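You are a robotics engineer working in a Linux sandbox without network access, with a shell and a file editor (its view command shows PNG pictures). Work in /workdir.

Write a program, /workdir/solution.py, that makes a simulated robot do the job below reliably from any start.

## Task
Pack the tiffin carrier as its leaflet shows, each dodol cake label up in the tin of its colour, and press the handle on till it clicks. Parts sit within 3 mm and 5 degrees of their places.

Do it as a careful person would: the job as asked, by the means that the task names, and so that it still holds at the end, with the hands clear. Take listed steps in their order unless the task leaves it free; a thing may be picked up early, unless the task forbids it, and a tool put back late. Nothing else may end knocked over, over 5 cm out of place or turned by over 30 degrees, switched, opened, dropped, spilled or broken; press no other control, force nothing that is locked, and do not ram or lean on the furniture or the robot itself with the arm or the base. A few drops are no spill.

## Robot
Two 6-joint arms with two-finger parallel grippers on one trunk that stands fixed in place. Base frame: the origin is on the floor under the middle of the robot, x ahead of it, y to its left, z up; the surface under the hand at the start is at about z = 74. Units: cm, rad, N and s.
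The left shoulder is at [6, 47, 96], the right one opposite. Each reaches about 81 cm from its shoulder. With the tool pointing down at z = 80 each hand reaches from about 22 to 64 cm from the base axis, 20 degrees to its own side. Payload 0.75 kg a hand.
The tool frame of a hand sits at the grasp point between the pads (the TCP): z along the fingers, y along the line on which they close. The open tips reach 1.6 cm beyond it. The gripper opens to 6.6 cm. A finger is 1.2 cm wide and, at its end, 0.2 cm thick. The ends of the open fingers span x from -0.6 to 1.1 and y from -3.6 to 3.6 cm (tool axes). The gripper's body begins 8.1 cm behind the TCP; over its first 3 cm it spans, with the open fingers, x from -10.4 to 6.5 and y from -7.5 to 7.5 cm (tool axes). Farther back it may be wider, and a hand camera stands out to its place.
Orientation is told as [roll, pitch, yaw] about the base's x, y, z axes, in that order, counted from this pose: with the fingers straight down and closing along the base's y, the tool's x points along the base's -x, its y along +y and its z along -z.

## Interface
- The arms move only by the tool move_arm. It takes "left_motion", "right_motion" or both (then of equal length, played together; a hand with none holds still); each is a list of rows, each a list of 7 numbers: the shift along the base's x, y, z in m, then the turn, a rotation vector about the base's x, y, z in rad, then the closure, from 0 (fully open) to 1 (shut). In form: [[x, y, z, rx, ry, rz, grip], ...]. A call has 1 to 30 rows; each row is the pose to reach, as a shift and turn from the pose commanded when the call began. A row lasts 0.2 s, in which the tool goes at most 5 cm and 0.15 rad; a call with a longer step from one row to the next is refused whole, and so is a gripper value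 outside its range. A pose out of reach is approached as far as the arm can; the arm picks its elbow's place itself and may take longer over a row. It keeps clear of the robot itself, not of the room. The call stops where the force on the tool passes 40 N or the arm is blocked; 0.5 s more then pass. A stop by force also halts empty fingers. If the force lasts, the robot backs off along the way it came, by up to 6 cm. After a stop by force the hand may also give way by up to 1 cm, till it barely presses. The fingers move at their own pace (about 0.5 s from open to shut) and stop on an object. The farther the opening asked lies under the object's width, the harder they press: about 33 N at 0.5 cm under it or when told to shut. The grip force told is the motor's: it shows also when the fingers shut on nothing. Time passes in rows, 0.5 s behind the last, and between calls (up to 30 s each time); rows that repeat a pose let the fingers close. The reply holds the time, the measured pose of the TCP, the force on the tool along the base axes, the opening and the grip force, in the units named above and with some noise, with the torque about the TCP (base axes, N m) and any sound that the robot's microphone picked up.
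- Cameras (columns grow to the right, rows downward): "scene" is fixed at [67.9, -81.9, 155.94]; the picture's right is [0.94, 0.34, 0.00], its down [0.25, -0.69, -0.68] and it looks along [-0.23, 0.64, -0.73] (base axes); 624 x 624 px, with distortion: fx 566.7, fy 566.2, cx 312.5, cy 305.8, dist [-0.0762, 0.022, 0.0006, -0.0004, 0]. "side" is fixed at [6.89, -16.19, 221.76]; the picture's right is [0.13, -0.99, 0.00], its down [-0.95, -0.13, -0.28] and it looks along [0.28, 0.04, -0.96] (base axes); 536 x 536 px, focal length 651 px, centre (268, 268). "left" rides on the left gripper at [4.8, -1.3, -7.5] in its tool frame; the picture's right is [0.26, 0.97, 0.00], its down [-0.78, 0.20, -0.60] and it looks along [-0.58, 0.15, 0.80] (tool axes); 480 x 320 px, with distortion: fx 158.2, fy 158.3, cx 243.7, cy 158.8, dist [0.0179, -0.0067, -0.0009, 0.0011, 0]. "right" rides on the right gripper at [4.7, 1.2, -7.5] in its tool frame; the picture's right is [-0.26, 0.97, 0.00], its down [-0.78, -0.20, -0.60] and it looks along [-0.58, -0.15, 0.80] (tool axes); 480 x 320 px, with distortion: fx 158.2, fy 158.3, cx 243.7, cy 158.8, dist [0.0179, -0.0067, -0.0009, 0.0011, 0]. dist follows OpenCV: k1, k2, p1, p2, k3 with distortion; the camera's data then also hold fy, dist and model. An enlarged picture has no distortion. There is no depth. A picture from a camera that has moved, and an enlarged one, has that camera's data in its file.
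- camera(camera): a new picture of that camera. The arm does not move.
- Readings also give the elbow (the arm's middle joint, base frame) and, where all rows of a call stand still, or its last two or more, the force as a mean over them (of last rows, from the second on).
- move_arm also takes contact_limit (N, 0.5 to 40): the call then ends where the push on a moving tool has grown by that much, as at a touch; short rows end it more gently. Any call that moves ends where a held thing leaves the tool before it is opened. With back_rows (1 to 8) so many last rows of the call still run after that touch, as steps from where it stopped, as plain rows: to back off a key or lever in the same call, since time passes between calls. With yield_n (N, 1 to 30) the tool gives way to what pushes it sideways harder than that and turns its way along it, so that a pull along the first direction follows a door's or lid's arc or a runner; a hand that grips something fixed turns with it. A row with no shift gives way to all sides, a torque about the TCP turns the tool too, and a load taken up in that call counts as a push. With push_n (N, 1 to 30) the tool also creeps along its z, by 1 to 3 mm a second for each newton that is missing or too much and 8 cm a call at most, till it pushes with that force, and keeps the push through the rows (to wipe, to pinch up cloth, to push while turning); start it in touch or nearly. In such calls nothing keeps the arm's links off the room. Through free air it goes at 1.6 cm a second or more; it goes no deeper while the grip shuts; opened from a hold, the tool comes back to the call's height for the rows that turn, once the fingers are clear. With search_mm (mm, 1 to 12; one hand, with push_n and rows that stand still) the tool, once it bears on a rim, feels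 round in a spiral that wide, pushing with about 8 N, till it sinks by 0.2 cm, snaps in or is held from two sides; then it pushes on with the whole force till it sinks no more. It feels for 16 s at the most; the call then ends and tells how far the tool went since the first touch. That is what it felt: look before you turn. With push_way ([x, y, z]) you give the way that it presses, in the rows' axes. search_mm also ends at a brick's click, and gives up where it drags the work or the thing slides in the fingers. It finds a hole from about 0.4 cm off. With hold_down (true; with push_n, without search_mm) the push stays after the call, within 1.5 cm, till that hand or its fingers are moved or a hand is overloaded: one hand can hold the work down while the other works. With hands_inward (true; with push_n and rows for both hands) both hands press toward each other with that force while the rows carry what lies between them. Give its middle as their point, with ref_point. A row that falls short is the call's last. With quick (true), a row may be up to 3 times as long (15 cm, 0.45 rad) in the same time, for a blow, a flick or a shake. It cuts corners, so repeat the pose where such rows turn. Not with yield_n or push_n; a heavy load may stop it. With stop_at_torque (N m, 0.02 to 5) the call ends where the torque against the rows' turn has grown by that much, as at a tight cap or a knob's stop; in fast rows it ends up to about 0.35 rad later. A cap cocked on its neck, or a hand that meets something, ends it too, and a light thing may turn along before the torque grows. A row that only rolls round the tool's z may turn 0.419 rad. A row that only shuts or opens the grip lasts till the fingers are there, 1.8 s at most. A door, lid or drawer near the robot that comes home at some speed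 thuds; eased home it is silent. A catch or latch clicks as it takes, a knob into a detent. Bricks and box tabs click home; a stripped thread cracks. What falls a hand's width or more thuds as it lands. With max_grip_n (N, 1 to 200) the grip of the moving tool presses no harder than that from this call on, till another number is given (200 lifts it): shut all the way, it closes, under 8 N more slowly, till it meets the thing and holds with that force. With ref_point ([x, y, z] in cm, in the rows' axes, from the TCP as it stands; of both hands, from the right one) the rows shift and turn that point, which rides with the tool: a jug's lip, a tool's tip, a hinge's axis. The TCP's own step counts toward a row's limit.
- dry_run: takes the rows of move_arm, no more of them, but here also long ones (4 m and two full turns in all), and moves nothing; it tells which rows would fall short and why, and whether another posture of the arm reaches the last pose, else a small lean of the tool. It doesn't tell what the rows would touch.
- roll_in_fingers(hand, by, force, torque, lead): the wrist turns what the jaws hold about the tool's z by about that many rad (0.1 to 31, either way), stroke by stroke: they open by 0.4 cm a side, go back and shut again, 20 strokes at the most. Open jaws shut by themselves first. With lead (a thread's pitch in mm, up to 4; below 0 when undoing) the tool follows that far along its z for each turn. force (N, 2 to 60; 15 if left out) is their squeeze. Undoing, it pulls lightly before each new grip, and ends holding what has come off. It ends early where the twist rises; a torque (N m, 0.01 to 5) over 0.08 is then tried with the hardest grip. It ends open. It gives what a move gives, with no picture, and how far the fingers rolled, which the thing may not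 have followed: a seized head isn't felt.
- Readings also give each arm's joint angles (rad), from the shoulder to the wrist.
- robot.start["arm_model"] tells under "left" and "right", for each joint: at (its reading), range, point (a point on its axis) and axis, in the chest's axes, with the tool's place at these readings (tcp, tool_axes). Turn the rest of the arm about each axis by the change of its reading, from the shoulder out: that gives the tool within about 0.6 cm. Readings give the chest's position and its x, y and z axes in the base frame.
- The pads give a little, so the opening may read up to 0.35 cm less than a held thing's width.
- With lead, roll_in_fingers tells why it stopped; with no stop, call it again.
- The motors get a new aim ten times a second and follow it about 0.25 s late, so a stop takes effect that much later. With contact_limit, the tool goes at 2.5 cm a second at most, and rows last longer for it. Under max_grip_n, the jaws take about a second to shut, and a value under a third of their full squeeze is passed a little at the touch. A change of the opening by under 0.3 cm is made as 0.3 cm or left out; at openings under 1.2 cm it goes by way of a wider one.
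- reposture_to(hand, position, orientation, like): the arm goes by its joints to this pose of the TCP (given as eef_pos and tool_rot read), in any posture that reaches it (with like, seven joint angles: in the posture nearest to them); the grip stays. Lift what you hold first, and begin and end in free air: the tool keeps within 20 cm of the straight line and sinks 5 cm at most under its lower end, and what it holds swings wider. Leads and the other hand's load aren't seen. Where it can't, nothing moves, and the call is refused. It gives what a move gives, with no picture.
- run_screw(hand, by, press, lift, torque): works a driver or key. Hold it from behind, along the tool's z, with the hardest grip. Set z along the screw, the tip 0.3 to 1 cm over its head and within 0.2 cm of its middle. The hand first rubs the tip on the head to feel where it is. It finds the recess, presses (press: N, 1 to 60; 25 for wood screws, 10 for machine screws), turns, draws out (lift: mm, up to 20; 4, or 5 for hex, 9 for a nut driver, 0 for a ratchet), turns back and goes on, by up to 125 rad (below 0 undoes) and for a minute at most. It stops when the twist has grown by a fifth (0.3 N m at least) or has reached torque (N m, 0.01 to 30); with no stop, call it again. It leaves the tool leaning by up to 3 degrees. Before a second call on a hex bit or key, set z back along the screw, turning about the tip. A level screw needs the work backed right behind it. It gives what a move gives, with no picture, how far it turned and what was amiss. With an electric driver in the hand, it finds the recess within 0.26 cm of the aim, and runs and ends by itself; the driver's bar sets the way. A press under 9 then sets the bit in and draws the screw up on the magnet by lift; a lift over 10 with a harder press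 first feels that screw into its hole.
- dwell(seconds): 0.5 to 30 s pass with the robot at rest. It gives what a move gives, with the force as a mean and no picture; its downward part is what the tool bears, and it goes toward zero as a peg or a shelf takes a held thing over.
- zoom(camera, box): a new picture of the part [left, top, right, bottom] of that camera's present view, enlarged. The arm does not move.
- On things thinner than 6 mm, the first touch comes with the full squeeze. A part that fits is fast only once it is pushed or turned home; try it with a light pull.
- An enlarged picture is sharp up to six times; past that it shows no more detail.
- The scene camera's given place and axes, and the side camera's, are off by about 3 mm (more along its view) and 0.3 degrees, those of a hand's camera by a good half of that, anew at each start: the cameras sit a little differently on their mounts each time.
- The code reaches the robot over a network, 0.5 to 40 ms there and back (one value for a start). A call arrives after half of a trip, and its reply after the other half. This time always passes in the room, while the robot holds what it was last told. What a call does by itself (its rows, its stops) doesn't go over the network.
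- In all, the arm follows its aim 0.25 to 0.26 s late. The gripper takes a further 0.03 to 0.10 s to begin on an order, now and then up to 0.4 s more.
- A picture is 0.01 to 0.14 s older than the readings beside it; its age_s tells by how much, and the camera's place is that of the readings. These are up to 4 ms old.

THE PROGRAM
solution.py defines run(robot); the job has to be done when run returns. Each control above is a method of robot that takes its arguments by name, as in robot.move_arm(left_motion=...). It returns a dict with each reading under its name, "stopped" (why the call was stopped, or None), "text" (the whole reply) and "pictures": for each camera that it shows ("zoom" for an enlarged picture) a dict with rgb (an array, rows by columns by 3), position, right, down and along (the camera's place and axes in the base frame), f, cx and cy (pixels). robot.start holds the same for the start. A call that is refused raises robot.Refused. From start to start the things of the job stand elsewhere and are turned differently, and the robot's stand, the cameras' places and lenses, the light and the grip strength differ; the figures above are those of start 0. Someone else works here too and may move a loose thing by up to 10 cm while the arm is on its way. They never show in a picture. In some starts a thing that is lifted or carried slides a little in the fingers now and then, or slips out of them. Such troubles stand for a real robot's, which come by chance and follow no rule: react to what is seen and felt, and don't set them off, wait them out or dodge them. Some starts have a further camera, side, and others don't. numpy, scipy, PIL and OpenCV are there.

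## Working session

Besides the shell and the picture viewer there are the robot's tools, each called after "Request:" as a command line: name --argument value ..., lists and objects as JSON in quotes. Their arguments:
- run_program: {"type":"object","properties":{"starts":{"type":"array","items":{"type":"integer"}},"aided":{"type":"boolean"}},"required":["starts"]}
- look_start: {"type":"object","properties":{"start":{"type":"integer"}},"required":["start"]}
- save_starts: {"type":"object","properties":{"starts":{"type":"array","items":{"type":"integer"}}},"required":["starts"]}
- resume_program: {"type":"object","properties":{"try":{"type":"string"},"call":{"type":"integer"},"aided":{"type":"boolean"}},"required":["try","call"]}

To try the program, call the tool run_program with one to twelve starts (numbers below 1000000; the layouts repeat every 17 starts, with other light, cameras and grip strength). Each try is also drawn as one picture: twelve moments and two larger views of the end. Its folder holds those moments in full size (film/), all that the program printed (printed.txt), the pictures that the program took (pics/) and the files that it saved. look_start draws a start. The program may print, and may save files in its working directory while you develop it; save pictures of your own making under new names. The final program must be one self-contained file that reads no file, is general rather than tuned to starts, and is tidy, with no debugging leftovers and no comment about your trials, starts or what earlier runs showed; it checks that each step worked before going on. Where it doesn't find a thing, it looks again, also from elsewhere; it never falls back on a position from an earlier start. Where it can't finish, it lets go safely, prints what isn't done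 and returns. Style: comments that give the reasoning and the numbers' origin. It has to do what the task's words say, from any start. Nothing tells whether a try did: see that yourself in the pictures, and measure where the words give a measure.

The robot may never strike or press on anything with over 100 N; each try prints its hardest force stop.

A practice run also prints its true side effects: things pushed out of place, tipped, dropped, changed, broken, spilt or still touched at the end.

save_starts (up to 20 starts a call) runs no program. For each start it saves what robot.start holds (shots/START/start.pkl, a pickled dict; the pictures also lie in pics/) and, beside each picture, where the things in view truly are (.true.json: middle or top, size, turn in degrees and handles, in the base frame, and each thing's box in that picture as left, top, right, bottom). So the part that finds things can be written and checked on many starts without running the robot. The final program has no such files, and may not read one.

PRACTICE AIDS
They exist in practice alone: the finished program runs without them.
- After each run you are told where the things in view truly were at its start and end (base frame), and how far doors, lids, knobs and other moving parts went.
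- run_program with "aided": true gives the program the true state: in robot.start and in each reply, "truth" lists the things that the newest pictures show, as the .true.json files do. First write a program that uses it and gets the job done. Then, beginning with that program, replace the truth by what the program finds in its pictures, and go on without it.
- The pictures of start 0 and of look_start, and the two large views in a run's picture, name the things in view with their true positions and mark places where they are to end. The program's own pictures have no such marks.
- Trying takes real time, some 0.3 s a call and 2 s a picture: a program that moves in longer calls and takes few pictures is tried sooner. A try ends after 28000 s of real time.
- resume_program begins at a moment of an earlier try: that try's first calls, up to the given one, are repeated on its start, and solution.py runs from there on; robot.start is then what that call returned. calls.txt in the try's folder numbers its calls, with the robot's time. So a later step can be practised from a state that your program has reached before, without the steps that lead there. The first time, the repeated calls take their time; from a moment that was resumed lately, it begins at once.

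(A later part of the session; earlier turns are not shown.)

```bash
cd /workdir && cat src/80_work.py; cat tmp/dev.py
```

```text
# ----------------------------------------------------------------------------
# Doing the moves
# ----------------------------------------------------------------------------

LIFT = 3.5  # a part is lifted and lowered straight over this height
STILL = doubts(0.03, 0.03, 0.001, 0.001)  # of a camera that has not moved since its last picture


def standing(T):
    """The carrier's pose with any tipping taken out: a push on its straps rocks it on its foot."""
    return upright(moved(T, -TIN_HEIGHT * Z) + TIN_HEIGHT * Z, yaw_of(T))


def gates(part):
    """The heights over its seat at which a part is looked at, and how far off it may be there."""
    tips, top = STRAP_TOP - SEATS[part.name], entry_height(part)
    if part.kind == "cake":  # the fingers clear the tin's wall by 2 mm
        rim = -FLOOR + 1
        return [(h, 0.3) for h in np.linspace(top, rim, 1 + math.ceil((top - rim) / 6))[:-1]] + [
            (rim, 0.15), (1.5, 0.1)]
    if part.kind == "lid":  # its skirt has 1.6 mm of play in the rim
        return [(top, 0.3), (2.2, 0.12), (SKIRT + 0.3, 0.07)]
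    if part.kind == "handle":
        return [(top, 0.25), (tips + 0.4, 0.08)]
    # The wall clears the straps by 6 mm, and a lug's funnel takes in a tip that is 2.5 mm off.
    tips -= LUG_BOTTOM
    threaded = np.linspace(tips - 1.4, 1.0, 1 + math.ceil((tips - 2.4) / 3.5))
    return [(top, 0.25), (tips + 1.6, 0.15), (tips + 0.4, 0.09)] + [(h, 0.25) for h in threaded]


def misfit(part, goal):
    """How far part lies beside goal and over it, and by what angle it is tilted."""
    keys = np.outer([0] if part.round else [-STRAP, STRAP], X) - Z * CAKE_HEIGHT * (part.kind == "cake")
    off = moved(part.T, keys) - moved(goal, keys)
    return (norm(off[:, :2], axis=1).max(), off[:, 2].mean(),
            math.acos(np.clip(part.T[:3, 2] @ goal[:3, 2], -1, 1)))


class Packer(Cell):
    def obstacles(self, arm):
        other, = (other for other in self.arms if other is not arm)
        return np.vstack([other.points] + [part.points for part in self.parts.values() if part is not arm.load])

    def room(self, arm, T, points):
        """The least room round the hand, its load and the forearm at T."""
        outline, gap = moved(T, arm.shape.hull.vertices), arm_gap(arm, arm.shape, T, points)
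        if arm.load:
            hull = arm.load.shape.hull
            outline = np.vstack([outline, moved(T @ arm.hold, hull.vertices)])
            gap = min(gap, hull.distance(moved(inverse(T @ arm.hold), points)).min())
        if self.area is not None:
            gap = min(gap, max(3 - self.beyond(outline).max(), 1.5))
        return min(gap, outline[:, 2].min() - TABLE - BOARD[2] + 1)

    def travel(self, arm, goal):
        """Go to goal by the shortest of some routes that keeps 3.5 cm off everything, or comes nearest to that."""
        def via(T, height, radius):
            T = shifted(T, Z * max(height - T[2, 3], 0))
            inward = unit((arm.shoulder - T[:3, 3]) * [1, 1, 0])
            T = shifted(T, inward * max(arm.distance(T[:3, 3]) - radius, 0))
            return shifted(T, inward * 1.2 * max(arm.stretch(T) - STRETCH, 0))

        start, points, routes = arm.tool, self.obstacles(arm), []
        ends = min(self.room(arm, T, points) for T in (start, goal))
        for height, radius in itertools.product((0, 85, 91, 98, 104), (99, 48, 38)):
            a, b = via(start, height, radius), via(goal, height, radius)
            path = arm.line(a) + arm.sweep(b, start=a) + arm.line(goal, start=b)
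            rooms = np.array([self.room(arm, T, points) for T in path])
            unreached = sum(not arm.reaches(T, STRETCH + 1.5, 0.02) for T in path)
            routes.append((((3.5 - rooms).clip(0) ** 2).sum() + unreached + 0.05 * len(path), rooms.min(), path))
        _, least, path = min(routes, key=lambda route: route[0])
        #D dbg(f"  travel {arm.hand} n={len(path)} least={least:.1f} ends={ends:.1f} top={max(T[2,3] for T in path):.0f} to {goal[:3,3].round(1)}")
        if least < min(ends, 1.0) - 0.5:
            raise Trouble(f"the {arm.hand} arm has no clear way")
        arm.follow(path)
        arm.recall(goal)

    def park(self):
        """Both hands go back beside the trunk, out of the fixed cameras' view."""
        for arm in self.arms:
            goal = pose(turn(Z * -0.9 * arm.side) @ DOWN, [11, 20 * arm.side, 104])
            if norm((arm.read - goal)[:3, 3]) > 3:
                self.travel(arm, goal)
            if arm.closure and not arm.load:
                arm.grip(FULL_OPENING)

    def sight(self, arm, part, reach):
        """Look at a lying part from over it; that tells where the tool truly is."""
        view = self.hand_view(arm, part.points, reach)
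        score, T = find(view, part, reach + 0.5, 0.08)
        #D dbg(f"  sight {part.name} {score:.2f} d={fmt(difference(part.T,T))}")
        if score < SEEN + 0.05 or norm((T - part.T)[:3, 3]) > reach + 1:
            self.misses.append((part.kind, part.T[:3, 3]))
            del self.parts[part.name]
            raise Trouble(f"the {arm.hand} hand's camera does not show the {part.name} where it was")
        view.T = part.T @ inverse(T) @ view.T
        part.prior, part.doubt = part.T, part.doubts(0.6, 2 * DEG)
        if part.level:
            part.doubt[2:5] = 0.05, 0.3 * DEG, 0.3 * DEG
        adjust([view], [part], 0.15, 4)
        arm.learn(view.T)
        #D dbg(f"     err={fmt(arm.error)} {vs(part)}")

    def grasp(self, arm, part, grasp):
        """Come in along the fingers, looking twice, and shut them on the part."""
        self.travel(arm, backed(part.T @ grasp.approach, HOVER))
        arm.grip(FULL_OPENING)
        for distance, reach in ((HOVER, 3.0), (4.0, 1.0)):
            arm.settle(backed(part.T @ grasp.approach, distance), 0.3, 2)
            self.sight(arm, part, reach)
        arm.grip(part.sizes.opening)
        arm.settle(backed(part.T @ grasp.approach, 2.2), 0.15, 2)
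        arm.go(part.T @ grasp.approach, 1.0)
        #D dbg(f"  at grasp d={fmt(difference(part.T@grasp.approach,arm.tool))}")
        arm.grip(0, part.sizes.force)
        #D dbg(f"  opening {arm.opening}")
        if not grasp.width[0] < arm.opening < grasp.width[1]:
            raise Trouble(f"the fingers shut to {arm.opening} cm, so not on the {part.name}")

    def pick(self, arm, part, grasp):
        self.grasp(arm, part, grasp)
        arm.load, arm.hold, part.level = part, inverse(grasp.held), False
        arm.go(shifted(arm.tool, LIFT * Z), 1.0)
        self.check_hold(arm)

    def check_hold(self, arm):
        """See by the hand's own camera that the part is in the fingers, and how."""
        part, view = arm.load, self.hand_view(arm, arm.load.points, 1.5)
        score, T = find(view, part, 1.5, 0.1)
        #D dbg(f"  hold {part.name} {score:.2f} d={fmt(difference(part.T,T))} {vs(part)}")
        if score < SEEN or norm((T - part.T)[:3, 3]) > 2:
            arm.load = None
            del self.parts[part.name]
            raise Trouble(f"the {part.name} is not in the fingers")
        part.T, arm.hold = T, inverse(view.T) @ T

    def tool_for(self, arm, grasp, goal):
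        """The tool's pose that brings its load to goal. A cake that hangs a little
        askew is left so, with its lowest edge at goal: it settles when it is let go."""
        if arm.load.kind != "cake":
            return goal @ inverse(arm.hold)
        R, bottom = (goal @ grasp.held)[:3, :3], -CAKE_HEIGHT * Z
        dip = CAKE_RADIUS * norm((R @ arm.hold[:3, 2])[:2])
        return pose(R, moved(goal, bottom) + dip * Z - R @ moved(arm.hold, bottom))

    def put(self, arm, grasp, goal):
        part = arm.load
        self.travel(arm, shifted(self.tool_for(arm, grasp, goal), LIFT * Z))
        self.check_hold(arm)
        tool = self.tool_for(arm, grasp, goal)
        arm.settle(shifted(tool, 1.5 * Z), 0.2, 3)
        # The tool's height is known to a few millimetres, and the arm gives 1 mm for each newton.
        arm.go(shifted(tool, Z * (0.1 if part.kind == "cake" else -0.25)), 0.5)
        #D dbg(f"  put d={fmt(difference(tool,arm.tool))}")
        arm.load, part.T = None, goal
        arm.grip(part.sizes.opening)
        arm.go(backed(arm.tool, 6), 1.5)

    def observer_pose(self):
        """Where the left hand's camera sees both straps side by side, from 20 to 30 cm off."""
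        left, axis = self.left, self.carrier.T[:3, 3]
        towards = bearing(left.shoulder - axis)
        towards += wrap(yaw_of(self.carrier.T) + math.pi / 2 - towards, math.pi)
        sight, poses, costs = unit([-0.33, 0.1, 0.94]), [], []  # it looks past the fingers that way
        for distance, height, aside in itertools.product((23, 26, 29, 33), (107, 103), (0, -15, 15, -30, 30)):
            eye = axis * [1, 1, 0] + distance * heading(towards + aside * DEG) + height * Z
            look = unit(axis + 11 * Z - eye)
            for roll in np.arange(0, 360, 20) * DEG:
                R = turn(look * roll) @ swing(sight, look)
                poses.append(pose(R, eye - R @ left.mount[:3, 3]))
                costs.append(0.06 * distance - 0.02 * height + abs(aside) / 100)
        points = self.obstacles(left)
        for k, in by_cost(left.effort(np.array(poses)) + costs, len(poses)):
            if left.reaches(poses[k]) and self.room(left, poses[k], points) > 2.9:
                return poses[k]
        raise Trouble("the left hand's camera cannot get a view of the carrier")

    def watch(self, part, first=False):
        """Fit the carrier, the part and both tools to a picture from each hand."""
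        left, right, carrier, reach = self.left, self.right, self.carrier, 3.5 if first else 1.0
        if right.load:
            part.T = right.tool @ right.hold
        far = self.hand_view(left, np.vstack([carrier.points, part.points]), reach, TOOL_DOUBT if first else STILL)
        top = carrier.points[norm(carrier.points - part.T[:3, 3], axis=1) < 9]
        near = self.hand_view(right, np.vstack([top, part.points]), 1.5)
        far.screens.append((right.shape, near, np.eye(4), 0.2))
        carrier.prior, carrier.doubt = standing(carrier.T), doubts(0.3, 0.05, 0.5 * DEG, 2 * DEG)
        part.prior, part.doubt = part.T, part.doubts(0.6, 4 * DEG)
        free = far, near, carrier, part

        def fitted(poses):
            for item, T in zip(free, poses):
                item.T = T
            adjust([far, near], [carrier, part], 0.25)
            return [match([view], body) for view in (far, near) for body in (carrier, part)], [k.T for k in free]

        # Edges are only caught from 2 mm off, so beside what was expected two fresh starts are
        # tried: the right tool placed by the part as the left hand sees it, and by the carrier.
        starts = [[item.T for item in free]]
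        seen = find(far, carrier, reach)[1]
        if first:
            far.T = carrier.T @ inverse(seen) @ far.T
        else:
            carrier.T = seen
        hold = inverse(near.T) @ find(near, part, 1.0)[1]
        by_part = find(far, part, min(reach, 2))[1] @ inverse(hold)
        by_carrier = carrier.T @ inverse(find(near, carrier, min(reach, 2))[1]) @ near.T
        starts += [[far.T, tool, carrier.T, tool @ hold] for tool in (by_part, by_carrier)]
        fits = [fitted(poses) for poses in starts]
        scores, poses = max(fits, key=lambda fit: sum(fit[0]) + 0.02 * (fit is fits[0]))
        for item, T in zip(free, poses):
            item.T = T
        #D dbg(f"   watch {np.round(scores,2)} {np.round([sum(f[0]) for f in fits],2)} dtool={fmt(difference(near.prior,near.T))} {vs_rel(part,carrier)}"); dbg_watch(far,near,carrier,part)
        if scores[0] < SEEN or max(scores[1], scores[3]) < SEEN:
            raise Trouble(f"the hands' cameras lost sight of the {'carrier' if scores[0] < SEEN else part.name}")
        left.learn(far.T)
        right.learn(near.T)
        right.hold = inverse(near.T) @ part.T

    def insert(self, part, grasp, seat):
        """Lower the held part into the carrier, correcting by sight at each gate."""
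        arm, seat = self.right, inverse(standing(self.carrier.T)) @ seat

        def goal(height):
            return shifted(standing(self.carrier.T) @ seat, Z * height)

        stops = gates(part)
        self.travel(arm, self.tool_for(arm, grasp, goal(stops[0][0])))
        self.travel(self.left, self.observer_pose())
        self.watch(part, first=True)
        k = tries = 0
        for _ in range(len(stops) + 20):
            height, tolerance = stops[k]
            threaded = part.kind == "tin" and k > 2
            arm.go(self.tool_for(arm, grasp, goal(height)), 1.0)
            if not threaded:  # against the straps, correcting by the readings would only wind the arm up
                arm.settle(self.tool_for(arm, grasp, goal(height)), tolerance / 2, 3)
            self.watch(part)
            beside, over, tilt = misfit(part, goal(height))
            #D dbg(f"  gate {k} h={height:.1f} beside={beside:.2f} over={over:.2f} tilt={tilt/DEG:.1f} carrier tilt={tilt_of(self.carrier.T)/DEG:.1f}")
            tilt *= part.kind != "cake"
            if threaded and (over > 0.7 or tilt > 7 * DEG):  # caught on a strap
                k, tries = k - 1, 0
            elif max(beside, abs(over) / 3, 3 * tilt) < tolerance * (1 + tries / 4):
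                k, tries = k + 1, 0
            else:
                tries += 1
            if k == len(stops):
                break
        else:
            raise Trouble(f"the {part.name} does not line up with the carrier")
        arm.go(self.tool_for(arm, grasp, goal(0 if part.kind in ("cake", "handle") else -0.2)), 0.4)
        #D self.watch(part); dbg(f"  down {np.round(misfit(part,goal(0)),2)} {self.robot.heard()}")
        arm.load = None
        arm.grip(arm.opening + 0.55 if part.kind == "cake" else part.sizes.opening)
        arm.go(backed(arm.tool, 2), 0.7)
        arm.settle(backed(arm.tool, 2.5), 0.2, 1)
        self.watch(part)
        found = misfit(part, goal(0))
        #D dbg(f"  released {np.round(found,2)} {vs(part)} {vs(self.carrier)}")
        self.withdraw(arm)
        return found

    def withdraw(self, arm):
        """Take the tool, with what it may hold, straight out from between the straps."""
        low = moved(arm.tool, arm.shape.hull.vertices)
        if arm.load:
            low = np.vstack([low, arm.load.points])
        if norm((low - self.carrier.T[:3, 3])[:, :2], axis=1).min() < STRAP + 2:
            rise = self.carrier.T[2, 3] + STRAP_TOP + 2 - low[:, 2].min()
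            if arm.tool[2, 2] > -0.7 and not arm.load:  # a level tool is drawn back instead
                arm.go(backed(arm.tool, 5), 1.5)
            elif rise > 0:
                arm.go(shifted(arm.tool, rise * Z), 1.5)

    def press_handle(self, handle):
        """Take the perched handle from above, push till it clicks, and try it with a light pull."""
        arm = self.right
        options = [grasp_at(GRIP_HEIGHT * Z, tool_axes(roll), (1.4, 2.1), 0) for roll in (0, 180)]
        grasp = min(options, key=lambda option: arm.effort(handle.T @ option.held))
        self.grasp(arm, handle, grasp)
        for force in (10, 20, 30):
            reply = arm.follow([arm.tool], 10, push_n=force)
            #D self.watch(handle); dbg(f"  press {force} {self.robot.heard()} f={reply['right_wrist_force']} z={arm.read[2,3]:.2f} rel={(inverse(self.carrier.T)@handle.T)[:3,3].round(2)}")
            if "click" in reply["text"]:
                break
        arm.grip(handle.sizes.opening)
        arm.go(backed(arm.tool, 6), 1.5)

    def pack(self, part, grasp, seat):
        self.pick(self.right, part, grasp)
        self.withdraw(self.right)
        beside, over, tilt = self.insert(part, grasp, seat)
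        if part.kind == "handle":
            self.press_handle(part)
        elif max(beside, abs(over)) > 0.25 or tilt > 4 * DEG:
            print(f"The {part.name} lies {10 * beside:.1f} mm beside and {10 * over:.1f} mm over its place.")
        del self.parts[part.name]
        self.packed += (part.name,)
        self.carrier.shape = carrier_shape(self.packed)
        print(f"Packed the {part.name}.")

    def step(self, site):
        move = Planner(self, site).next_move()
        if move:
            self.inspect(self.parts[move.name])
            move = Planner(self, site).next_move()
        if not move:
            raise Trouble("found no way to move the next part")
        part = self.parts[move.name]
        #D dbg(f"MOVE {move.name} {move.arm.hand} final={move.final} lean={math.acos(-(part.T@move.grasp.approach)[2,2])/DEG:.0f} level={part.level} {part.T[:3,3].round(1)} -> {move.goal[:3,3].round(1)} {vs(part)}")
        if move.final:
            self.pack(part, move.grasp, move.goal)
        else:
            self.pick(move.arm, part, move.grasp)
            self.put(move.arm, move.grasp, move.goal)


def run(robot):
    packer, site = Packer(robot), None
    for _ in range(40):
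        packer.park()
        if len(packer.packed) == len(SEATS):
            return
        packer.survey()
        if packer.missing:
            raise Trouble(f"missing {packer.missing}")
        if site is None:
            site = Planner(packer).choose_site()
        packer.step(site)


import pickle, traceback, time, re
TRUTH = {}
class Rec:
    """records all calls"""
    def __init__(s, robot):
        s._r = robot; s.start = robot.start; s.Refused = robot.Refused; s.log = [('start', {}, robot.start)]; s.sounds = []; s.n = 0
    def __getattr__(s, n):
        def f(**kw):
            r = getattr(s._r, n)(**kw); s.log.append((n, kw, r)); s.n += 1
            TRUTH.update({t['name']: t for t in r.get('truth', [])})
            extra = [l for l in r['text'].split('\n') if n != 'zoom' and not re.match(r'(time|left_|right_|chest|left joints|right joints)', l)]
            if extra: s.sounds += extra; dbg('  ## ' + ' / '.join(extra)[:300])
            return r
        return f
    def heard(s):
        o, s.sounds = s.sounds, []; return len(o)
    def tag(s, name, **kw): s.log.append(('tag', dict(name=name, **kw), {}))
    def save(s): pickle.dump(s.log, open('log.pkl', 'wb'))
DBG = []; REC = [None]
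def dbg(t): DBG.append('%3d %s' % (REC[0].n if REC[0] else 0, t))
def fmt(d): return '(%.2f %.2f %.2f|%.1f %.1f %.1f)' % (*d[:3], *(d[3:] / DEG))
def true_name(n): return dict(base='green tiffin tin', lid='tiffin lid', handle='tiffin handle').get(n) or n.replace(' tin', ' tiffin tin').replace(' cake', ' dodol cake')
OFF = dict(base=-5.45, tin=2.25, cake=1.3, lid=-.8, handle=-2.45)
def centre(p): return p.T[:3, 3] - OFF[p.kind] * p.T[:3, 2]
def vs(p):
    t = TRUTH.get(true_name(p.name))
    if not t: return ''
    return 'vs[%.1f %.1f %.1f t%.0f/%d y%.0f]' % (*(centre(p) - t['centre']), tilt_of(p.T) / DEG, t['tilt'], 0 if p.round else wrap(yaw_of(p.T) / DEG - t['yaw'], 180))
def vs_rel(p, c):
    t, u = TRUTH.get(true_name(p.name)), TRUTH.get(true_name('base'))
    if not (t and u): return ''
    return 'rel[%.2f %.2f %.2f t%d/%d y%.0f]' % (*(centre(p) - centre(c) - t['centre'] + u['centre']), t['tilt'], u['tilt'], 0 if p.round else wrap((yaw_of(p.T) - yaw_of(c.T)) / DEG - t['yaw'] + u['yaw'], 180))
def dbg_parts(cell, what):
    if REC[0]: REC[0].tag(what, parts={n: p.T for n, p in cell.parts.items()}, boards=list(cell.boards), packed=cell.packed, truth=dict(TRUTH))
    bad = [f'{n} {vs(p)}' for n, p in cell.parts.items() if true_name(n) in TRUTH and norm(centre(p) - TRUTH[true_name(n)]['centre']) > 1.3]
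    dbg(f'{what}: boards={len(cell.boards)} missing={cell.missing} {bad or ""}')
def dbg_watch(far, near, carrier, part):
    if REC[0]: REC[0].tag('watch', far=far.camera, near=near.camera, tool=near.T, carrier=carrier.T, part=part.T, pname=part.name, truth=dict(TRUTH))
real_run = run
def run(robot):
    REC[0] = robot = Rec(robot); t0 = time.process_time()
    try: real_run(robot)
    except Exception:
        dbg(traceback.format_exc()); print(traceback.format_exc()[-400:])
    finally:
        dbg('cpu %.0f' % (time.process_time() - t0)); open('dbg.txt', 'w').write('\n'.join(DBG) + '\n'); robot.save()
```

```bash
cd /workdir && cat src/20_arm.py src/50_survey.py; cat tmp/c1.py tmp/p1.py tmp/pp.sh tmp/lay.py
```

```text
# ----------------------------------------------------------------------------
# The arms
# ----------------------------------------------------------------------------

FULL_OPENING = 6.6
# Link lengths, from the joint points of robot.start["arm_model"].
UPPER_ARM, FOREARM, WRIST_TO_TCP = np.array([5.96, 0, 30.0]), 30.0, 20.0
FOREARM_RADIUS = 3.2
LINK_TO_TOOL = np.array([[0, 0, 1.0], [0, 1, 0], [-1, 0, 0]])
JOINTS = [0, 1, 3, 4, 5, 6]  # the third of the seven readings is a fixed joint
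# Friction makes each joint trail its command by about this much (measured by
# stepping the joints to and fro); a little less is made up for, so that a
# correction falls short rather than overshoots.
JOINT_LAG = 0.85 * np.array([2.5, 13, 8.5, 4.5, 4.5, 2]) / 1000
JOINT_MARGIN = np.array([0.15, 0.06, 0.15, 0.15, 0.15, 0.2])  # to the joints' ends, for corrections
STRETCH = 58.5  # the arm is straight at 60.6 from shoulder to wrist; the rest is for corrections


class Arm:
    """One arm: its kinematics, and moves that make up for the joints' friction.

    The tool lies some degrees and millimetres from where the motors read it.
    That error is learnt from pictures, and all poses given here are true ones.
    Rows are always reckoned from the latest reading, so a stopped call leaves
    nothing out of step.
    """

    def __init__(self, robot, hand):
        self.robot, self.hand = robot, hand
        self.note(robot.start)
        model = robot.start["arm_model"][hand]
        self.shoulder = np.array(model["point"][1]) + robot.start["chest position"]
        self.limits = np.array(model["range"])[JOINTS]
        self.side = 1 if hand == "left" else -1
        self.mirror = np.array([-self.side, 1, 1, -self.side, 1, -self.side])
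        self.mount = inverse(self.read) @ camera_pose(robot.start["pictures"][hand])
        self.trailing = np.zeros(6)  # -1..1: on which side of its play each joint lies
        self.error, self.errors = np.zeros(6), []
        self.closure = 0.0
        self.load, self.hold = None, np.eye(4)  # the part in the fingers, its pose in tool axes

    def note(self, reply):
        R = Rotation.from_euler("xyz", reply[self.hand + "_tool_rot"]).as_matrix()
        self.read = pose(R @ DOWN, reply[self.hand + "_eef_pos"])
        self.angles = np.array(reply[self.hand + "_joint angles"])[JOINTS]
        self.opening = reply[self.hand + "_opening"]
        return reply

    @property
    def tool(self):
        return nudged(self.read, self.error)

    @property
    def shape(self):
        return gripper_shape(round(self.opening, 1), self.side)

    @property
    def points(self):
        """Points on the hand and the arm's links, for the other arm to keep clear of."""
        elbow, wrist, _ = self.links(self.angles)
        bones = np.vstack([np.linspace(self.shoulder, elbow, 8), np.linspace(elbow, wrist, 8)])
        return np.vstack([moved(self.tool, self.shape.cloud)]
                         + [bones + FOREARM_RADIUS * k * way for way in (X, Y, Z) for k in (-1, 1)])

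    def learn(self, true):
        self.error = difference(self.read, true)
        self.errors.append((true, self.error))

    def recall(self, goal):
        """Take on the error last seen in the posture most like goal's; less, the less alike."""
        def apart(entry):
            return norm(entry[0][:3, 3] - goal[:3, 3]) + 30 * norm(entry[0][:3, 2] - goal[:3, 2])
        if self.errors:
            nearest = min(reversed(self.errors), key=lambda entry: apart(entry) // 5)
            self.error = nearest[1] * math.exp(-(apart(nearest) / 50) ** 2)

    def links(self, q):
        """Elbow, wrist and tool pose at joint angles q."""
        q = q * self.mirror
        waist = turn(Z * q[0])
        fore = waist @ turn(Y * (q[1] + q[2] - math.pi / 2))
        hand = fore @ turn(X * q[3]) @ turn(Y * q[4]) @ turn(X * q[5])
        elbow = self.shoulder + waist @ turn(Y * q[1]) @ UPPER_ARM
        wrist = elbow + FOREARM * fore[:, 0]
        return elbow, wrist, pose(hand @ LINK_TO_TOOL, wrist + WRIST_TO_TCP * hand[:, 0])

    def stretch(self, T):
        """Distance from shoulder to wrist, for one pose or an array of them."""
        return norm(T[..., :3, 3] - WRIST_TO_TCP * T[..., :3, 2] - self.shoulder, axis=-1)

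    def distance(self, points):
        """How far points lie from the shoulder, seen from above."""
        return norm((points - self.shoulder)[..., :2], axis=-1)

    def effort(self, T):
        """How awkward an array of poses is, from the stretch and the roll; infinite out of reach."""
        out = unit((T[..., :3, 3] - self.shoulder) * [1, 1, 0])
        natural = unit(np.cross(T[..., :3, 2], np.cross(Z, out)))
        roll = np.arccos(np.clip((natural * T[..., :3, 0]).sum(-1), -1, 1))
        stretch = self.stretch(T)
        return np.where(stretch < STRETCH, 0.04 * (stretch - 54).clip(0) + 0.02 * roll ** 2, np.inf)

    def solve(self, T, near=None):
        """Joint angles for a tool pose, elbow up; with near, the wrist posture next to it."""
        w = T[:3, 3] - WRIST_TO_TCP * T[:3, 2] - self.shoulder
        upper = norm(UPPER_ARM)
        d = np.clip(norm(w), 5, upper + FOREARM - 1e-3)
        waist, rise = math.atan2(w[1], w[0]), math.atan2(w[2], math.hypot(w[0], w[1]))
        shoulder = (math.atan2(UPPER_ARM[2], UPPER_ARM[0]) - rise
                    - math.acos((upper ** 2 + d * d - FOREARM ** 2) / (2 * upper * d)))
        dip = math.acos((FOREARM ** 2 + d * d - upper ** 2) / (2 * FOREARM * d)) - rise
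        W = (turn(Z * waist) @ turn(Y * dip)).T @ T[:3, :3] @ LINK_TO_TOOL.T
        q = self.mirror * [waist, shoulder, dip - shoulder + math.pi / 2,
                           math.atan2(W[1, 0], -W[2, 0]), math.acos(np.clip(W[0, 0], -1, 1)),
                           math.atan2(W[0, 1], W[0, 2])]
        if near is not None:
            flipped = q * [1, 1, 1, 1, -1, 1] + [0, 0, 0, math.pi, 0, math.pi]
            q = min((near + wrap(k - near) for k in (q, flipped)), key=lambda k: norm(k - near))
        return q

    def reaches(self, T, stretch=STRETCH, margin=JOINT_MARGIN):
        """Whether T can be held with room for corrections, the wrist bent well off straight."""
        if not 22 < self.stretch(T) < stretch:
            return False
        q = self.solve(T)
        return bool(np.all(q > self.limits[:, 0] + margin) and np.all(q < self.limits[:, 1] - margin)
                    and q[4] > 0.25 and abs(q[3]) < 2.0)

    def follow(self, path, rest=2, **options):
        """Go through the poses of path, one to a row, and stay for rest more rows."""
        path = [nudged(T, -self.error) for T in list(path) + [path[-1]] * rest]
        while path:
            part, path = path[:30], path[30:]
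            q = self.solve(self.read, self.angles)
            origin = self.links(q + JOINT_LAG * self.trailing)[2]
            rows, last = [], np.zeros(6)
            for T in part:
                ahead = self.solve(T, q)
                # A joint counts as having turned round once it is to go back by 2 mrad.
                self.trailing = np.clip(self.trailing + (ahead - q) / 0.001, -1, 1)
                q = ahead
                d = difference(origin, self.links(q + JOINT_LAG * self.trailing)[2])
                # Rows are refused beyond 5 cm and 0.15 rad.
                d = last + (d - last) / max(1, norm((d - last)[:3]) / 4.9, norm((d - last)[3:]) / 0.145)
                rows.append([*map(float, d[:3] / 100), *map(float, d[3:]), self.closure])
                last = d
            reply = self.note(self.robot.move_arm(**{self.hand + "_motion": rows}, **options))
            if self.load:
                self.load.T = self.tool @ self.hold
            if reply["stopped"]:
                raise Trouble(f"the {self.hand} arm stopped: {reply['stopped']}")
        return reply

    def line(self, goal, step=3.0, start=None):
        """Poses along the straight line to goal, step cm or 0.12 rad apart."""
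        start = self.tool if start is None else start
        d = difference(start, goal)
        count = max(1, math.ceil(max(norm(d[:3]) / step, norm(d[3:]) / 0.12)))
        return [nudged(start, d * k / count) for k in range(1, count + 1)]

    def sweep(self, goal, step=3.0, start=None):
        """Poses on an arc round the shoulder to goal; the tool turns as the joints would."""
        start = self.tool if start is None else start
        a, b = self.solve(start), self.solve(goal)
        ends = [T[:3, 3] - self.shoulder for T in (start, goal)]
        ends = [np.array([math.hypot(*p[:2]), bearing(p), p[2]]) for p in ends]
        radial, around, rise = ends[1] - ends[0]
        length = norm([radial, around * max(ends[0][0], ends[1][0]), rise])
        count = max(1, math.ceil(max(length / step, np.abs(b - a).max() / 0.11,
                                     norm(difference(start, goal)[3:]) / 0.11)))
        path = []
        for share in np.arange(1, count + 1) / count:
            radius, angle, z = ends[0] + share * (ends[1] - ends[0])
            path.append(pose(self.links(a + share * (b - a))[2][:3, :3],
                             self.shoulder + radius * heading(angle) + z * Z))
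        return path

    def go(self, goal, step=3.0, **options):
        return self.follow(self.line(goal, step), **options)

    def settle(self, goal, within=0.1, tries=6):
        """Go to goal and correct till the readings are within so many cm of it."""
        for _ in range(tries):
            d = difference(self.tool, goal)
            if norm(d[:3]) < within and norm(d[3:]) < within / 8:
                break
            self.go(goal, 1.5)

    def grip(self, opening, force=200):
        self.closure = float(np.clip(1 - opening / FULL_OPENING, 0, 1))
        self.note(self.robot.move_arm(**{self.hand + "_motion": [[0, 0, 0, 0, 0, 0, self.closure]] * 3},
                                      max_grip_n=force))




# ----------------------------------------------------------------------------
# Recognising the parts
# ----------------------------------------------------------------------------

# Hue in degrees and saturation. Both are needed: the purple tin's glossy wall
# takes on the table's brown, which brings its hue close to red but leaves it pale.
COLOURS = {"green": (105, 0.47), "yellow": (43, 0.78), "red": (7, 0.70), "purple": (285, 0.42)}
SEEN = 0.4  # parts match their edges by 0.5 to 0.85, a bare table or a wrong place by 0.35 or less


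class Part(Body):
    def __init__(self, name, T):
        self.name, self.kind = name, name.split()[-1]
        self.sizes, self.level = KINDS[self.kind], False
        super().__init__(self.sizes.shape, T)

    @property
    def round(self):
        return self.kind in ("cake", "lid")

    @property
    def points(self):
        return moved(self.T, self.shape.cloud)

    @property
    def centre(self):
        """Its middle, in its own axes."""
        return Z * 2.45 * (self.kind == "handle")

    @property
    def middle(self):
        return moved(self.T, self.centre)

    @property
    def footprint(self):
        """Points round what it rests on, in its own axes."""
        if self.kind == "handle":
            return np.vstack([corners([-6.2, 0, 6.2], [0], [0, 1.5]), corners([-3, 0, 3], [0], [GRIP_HEIGHT])])
        return circle(self.sizes.foot, -self.sizes.rest)

    @property
    def discs(self):
        """Seen from above, discs round these points of it cover it; their radius is its span."""
        reach = {"handle": 4.3, "tin": 1.3, "base": 0.9}.get(self.kind, 0)
        return self.centre + np.outer([-1, -0.33, 0.33, 1] if reach else [0], reach * X)

    def doubts(self, shift, angle):
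        """A doubt about this part's pose; a round part's turn about its axis is left alone."""
        return doubts(shift, shift, angle, 1e-5 if self.round else angle)

    def flat(self, p, yaw):
        """Its pose with the middle over p, when it lies as now but on a flat surface at p's height."""
        R = turn(Z * yaw)
        if self.kind == "handle":  # on its side; the grip is thinner than the bar is wide and droops a little
            R = R @ turn(X * math.copysign(92 * DEG, self.T[2, 1]))
        return pose(R, p + Z * self.sizes.rest - (R @ self.centre) * [1, 1, 0])


def lying_ways(kind):
    """The rotations in which a kind of thing may lie; the edge of a board tilts it."""
    if kind in ("board", "base"):
        return [turn(Z * a * DEG) for a in range(0, 180, 2 if kind == "board" else 5)]
    if kind == "handle":
        return [turn(Z * a * DEG) @ turn(X * roll * DEG) for a in range(0, 360, 8) for roll in (90, 78, 102)]
    most = math.asin(BOARD[2] / KINDS[kind].foot)
    return [np.eye(3)] + [turn(heading(2 * math.pi * k / count) * tilt)
                          for count, tilt in ((6, most / 2), (12, most)) for k in range(count)]


def leads(view, middle, reach, kind, shape):
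    """(score, pose) of the places within reach of middle that look like shape, a thing of that kind."""
    top = view.from_above(middle + 2 * Z, reach + (20 if kind in ("board", "base") else 7))
    poses = [pose(R, middle + Z * (KINDS[kind].rest + BOARD[2] / 2 * (kind != "board"))) for R in lying_ways(kind)]
    return [(score, T) for score, T in scan(top, Body(shape, poses[0]), poses, reach, 0.25, apart=3)[:6]
            if score > 0.35 and view.shows(T[None, :3, 3])[0]]


def colour_name(view, points):
    hue, saturation, _ = view.colour(points)
    apart = {name: norm(saturation * heading(hue * DEG) - s * heading(h * DEG)) for name, (h, s) in COLOURS.items()}
    name = min(apart, key=apart.get)
    return name if apart[name] < 0.4 and saturation > 0.15 else None


def wooden(view, points, hue):
    seen, saturation, _ = view.colour(points)
    return abs(wrap(seen - hue, 360)) < 20 and saturation > 0.2


def name_of(view, kind, T):
    """What the colours make of a thing of this kind at T; None if they don't suit the kind."""
    if kind in ("tin", "base"):
        towards = bearing(moved(inverse(T), view.camera[:3, 3]))
        colour = colour_name(view, moved(T, RIM * heading(towards + np.linspace(-0.9, 0.9, 21)) - 1.2 * Z))
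        if kind == "base":
            return "base" if colour == "green" else None
        return colour and colour + " tin"
    if kind == "cake":
        colour = colour_name(view, moved(T, circle(2.0, 0)))
        white_label = view.colour(moved(T, circle(1.1, 0)))[1] < 0.35
        return colour + " cake" if colour and white_label else None
    if kind == "lid":
        knob, disc = (view.colour(moved(T, circle(*ring))) for ring in ((0.5, 1.9), (3.8, 0.3)))
        return kind if knob[2] < 0.8 * disc[2] and disc[1] < 0.3 else None
    if kind == "board":
        return kind if wooden(view, moved(T, circle(9, 0, 32)), 35) else None
    return kind if wooden(view, moved(T, np.outer(np.linspace(-3, 3, 13), X) + GRIP_HEIGHT * Z), 22) else None


def find(view, part, reach, angle=0.07, spin=0.3):
    """Seek part within reach of where it is thought to be: the score and the pose in this view."""
    if part.kind != "tin":
        return seek(view, part, part.doubts(0.3, angle), reach)
    # The lugs are too small to steer the search, so the turn is found afterwards.
    start, part.shape = part.T, BOWL
    _, part.T = seek(view, part, doubts(0.3, 0.3, angle, 1e-5), reach)
    part.shape = part.sizes.shape
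    part.T = best_spin(view, part, spin)
    found, part.T = seek(view, part, part.doubts(0.15, 0.03), 0.2, 2), start
    return found


def rest_on(view, part, height, doubt):
    """Fit part to a view, given the height of its origin: that tells the distance better than its size."""
    eye = view.camera[:3, 3]
    part.T = shifted(part.T, (part.T[:3, 3] - eye) * (height - part.T[2, 3]) / (part.T[2, 3] - eye[2]))
    part.prior, part.doubt = part.T, part.doubts(2.0, 0.1)
    part.doubt[2] = doubt
    adjust([view], [part], 0.25, 5)
    return match([view], part)
exec(open('/workdir/tmp/lib.py').read());import time
for s in (0,2,6,9,10,12):
    L=load(f'/workdir/runs/008_start{s}');t=tagged(L);T=truth_of(L);t0=time.time()
    class RB:
        start=L[0][2];k=-1
        def zoom(self,**kw): self.k+=1;return dict(pictures=dict(zoom=t[f'tile{self.k%3}']))
    c=Cell(RB());c.survey();t1=time.time();c.survey()
    B=[T[n] for n in('tiffin tin board','tiffin cake board')]
    print(s,'%.0f/%.0fs'%(t1-t0,time.time()-t1),c.missing,[min((round(float(norm(b[:2,3]-u['centre'][:2])),1),round(float(wrap(yaw_of(b)/DEG-u['yaw'],180)))) for u in B) for b in c.boards],
      ' '.join('%s%s:%.1f/%.0f/%.0f'%(n[0]+p.kind[:2],'L'*p.level,norm(versus(p,T[true_name(n)])[0]),*versus(p,T[true_name(n)])[1:]) for n,p in c.parts.items()))
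exec(open('/workdir/tmp/lib.py').read());import time
from lay import truth
class RB: pass
def fake(s):
    rb=RB();rb.start=pickle.load(open(f'/workdir/shots/{s}/start.pkl','rb'));c=Cell(rb);T=truth(s)
    for n,t in T.items():
        if 'board' in n: c.boards.append(upright([*t['centre'][:2],74.8],t['yaw']*DEG))
    if len(c.boards)<2: c.boards.append(upright([44,-30,74.8],-1.57))
    for n in ('base',*SEATS):
        t=T[true_name(n)];p=Part(n,np.eye(4));R=turn(Z*t['yaw']*DEG)
        if n=='handle': R=R@turn(X*92*DEG*(1 if len(sys.argv)<3 else -1))
        p.T=pose(R,np.array(t['centre'])+OFF[p.kind]*R[:,2]);c.parts[n]=p
    c.mark_area();return c
def lean(T): return math.acos(-T[2,2])/DEG
if __name__=='__main__':
  for s in eval(sys.argv[1]):
    c=fake(s);o=[];t0=time.time();site=Planner(c).choose_site();t1=time.time()-t0
    for it in range(30):
        if site is None: o.append('NO SITE');break
        m=Planner(c,site).next_move()
        if not m: o.append('!!');break
        part=c.parts[m.name];nm=''.join(w[0] for w in m.name.split()) if ' ' in m.name else m.name
        if m.final:
            o.append(nm.upper()+('%d'%lean(m.goal@m.grasp.held) if nm=='handle' else ''));c.packed+=(m.name,);del c.parts[m.name];c.carrier.shape=carrier_shape(c.packed)
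            if len(c.packed)==9: break
        else:
            o.append('%s:%s%d(%d,%d%s)'%(nm,m.arm.hand[0],lean(part.T@m.grasp.approach),*m.goal[:2,3],'~' if np.isnan(c.floor(moved(m.goal,part.footprint),.3)) else ''));part.T=m.goal
    print(s,'%ds'%t1,' '.join(o))
cd /workdir; export OMP_NUM_THREADS=1 OPENBLAS_NUM_THREADS=1; python tmp/p1.py "range(0,17,2)" $1 > tmp/o1.txt 2>&1 & python tmp/p1.py "range(1,17,2)" $1 > tmp/o2.txt 2>&1; wait; cat tmp/o1.txt tmp/o2.txt | sed 's/ YT YC / /; s/ RT RC / /; s/ PT PC LID / /; s/handle/h/g'
import json,glob,numpy as np,cv2,math
def truth(s):
    T={}
    for f in glob.glob(f'/workdir/shots/{s}/pics/*.true.json'):
        for t in json.load(open(f))['things']: T[t['name']]=t
    return T
if __name__=='__main__':
    ims=[]
    for s in range(17):
        T=truth(s);k=2.2;im=np.full((130,330,3),255,np.uint8)
        P=lambda x,y:(int((75-y)*k),int((76-x)*k))
        for n,t in sorted(T.items(),key=lambda a:'board' not in a[0]):
            c=t['centre'];a=math.radians(t['yaw']);u=np.array([math.cos(a),math.sin(a)]);v=u[::-1]*[-1,1]
            col=dict(green=(0,160,0),yellow=(0,190,220),red=(0,0,220),purple=(160,0,130)).get(n.split()[0],(90,90,90))
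            if 'board' in n: cv2.polylines(im,[np.array([P(*(c[:2]+i*15*u+j*12.5*v)) for i,j in((1,1),(1,-1),(-1,-1),(-1,1))])],True,(120,170,200),1)
            elif 'handle' in n: cv2.line(im,P(*(c[:2]+6*u)),P(*(c[:2]-6*u)),(20,60,120),5)
            elif 'cake' in n: cv2.circle(im,P(*c[:2]),int(2.8*k),col,-1)
            elif 'tin' in n or 'lid' in n:
                cv2.circle(im,P(*c[:2]),int(5*k),col,2)
                if 'tin' in n: cv2.line(im,P(*(c[:2]+6*u)),P(*(c[:2]-6*u)),col,1)
        for sd in(1,-1): cv2.circle(im,P(6,47*sd),int(56*k),(200,200,200),1)
        cv2.putText(im,str(s)+' n=%d'%len(T),(3,12),0,.4,(0,0,0),1);cv2.rectangle(im,(0,0),(329,129),(0,0,0),1);ims.append(im)
    ims.append(ims[0]*0)
    cv2.imwrite('/workdir/tmp/m1.png',np.vstack([np.hstack(ims[i:i+3]) for i in range(0,18,3)]))
```

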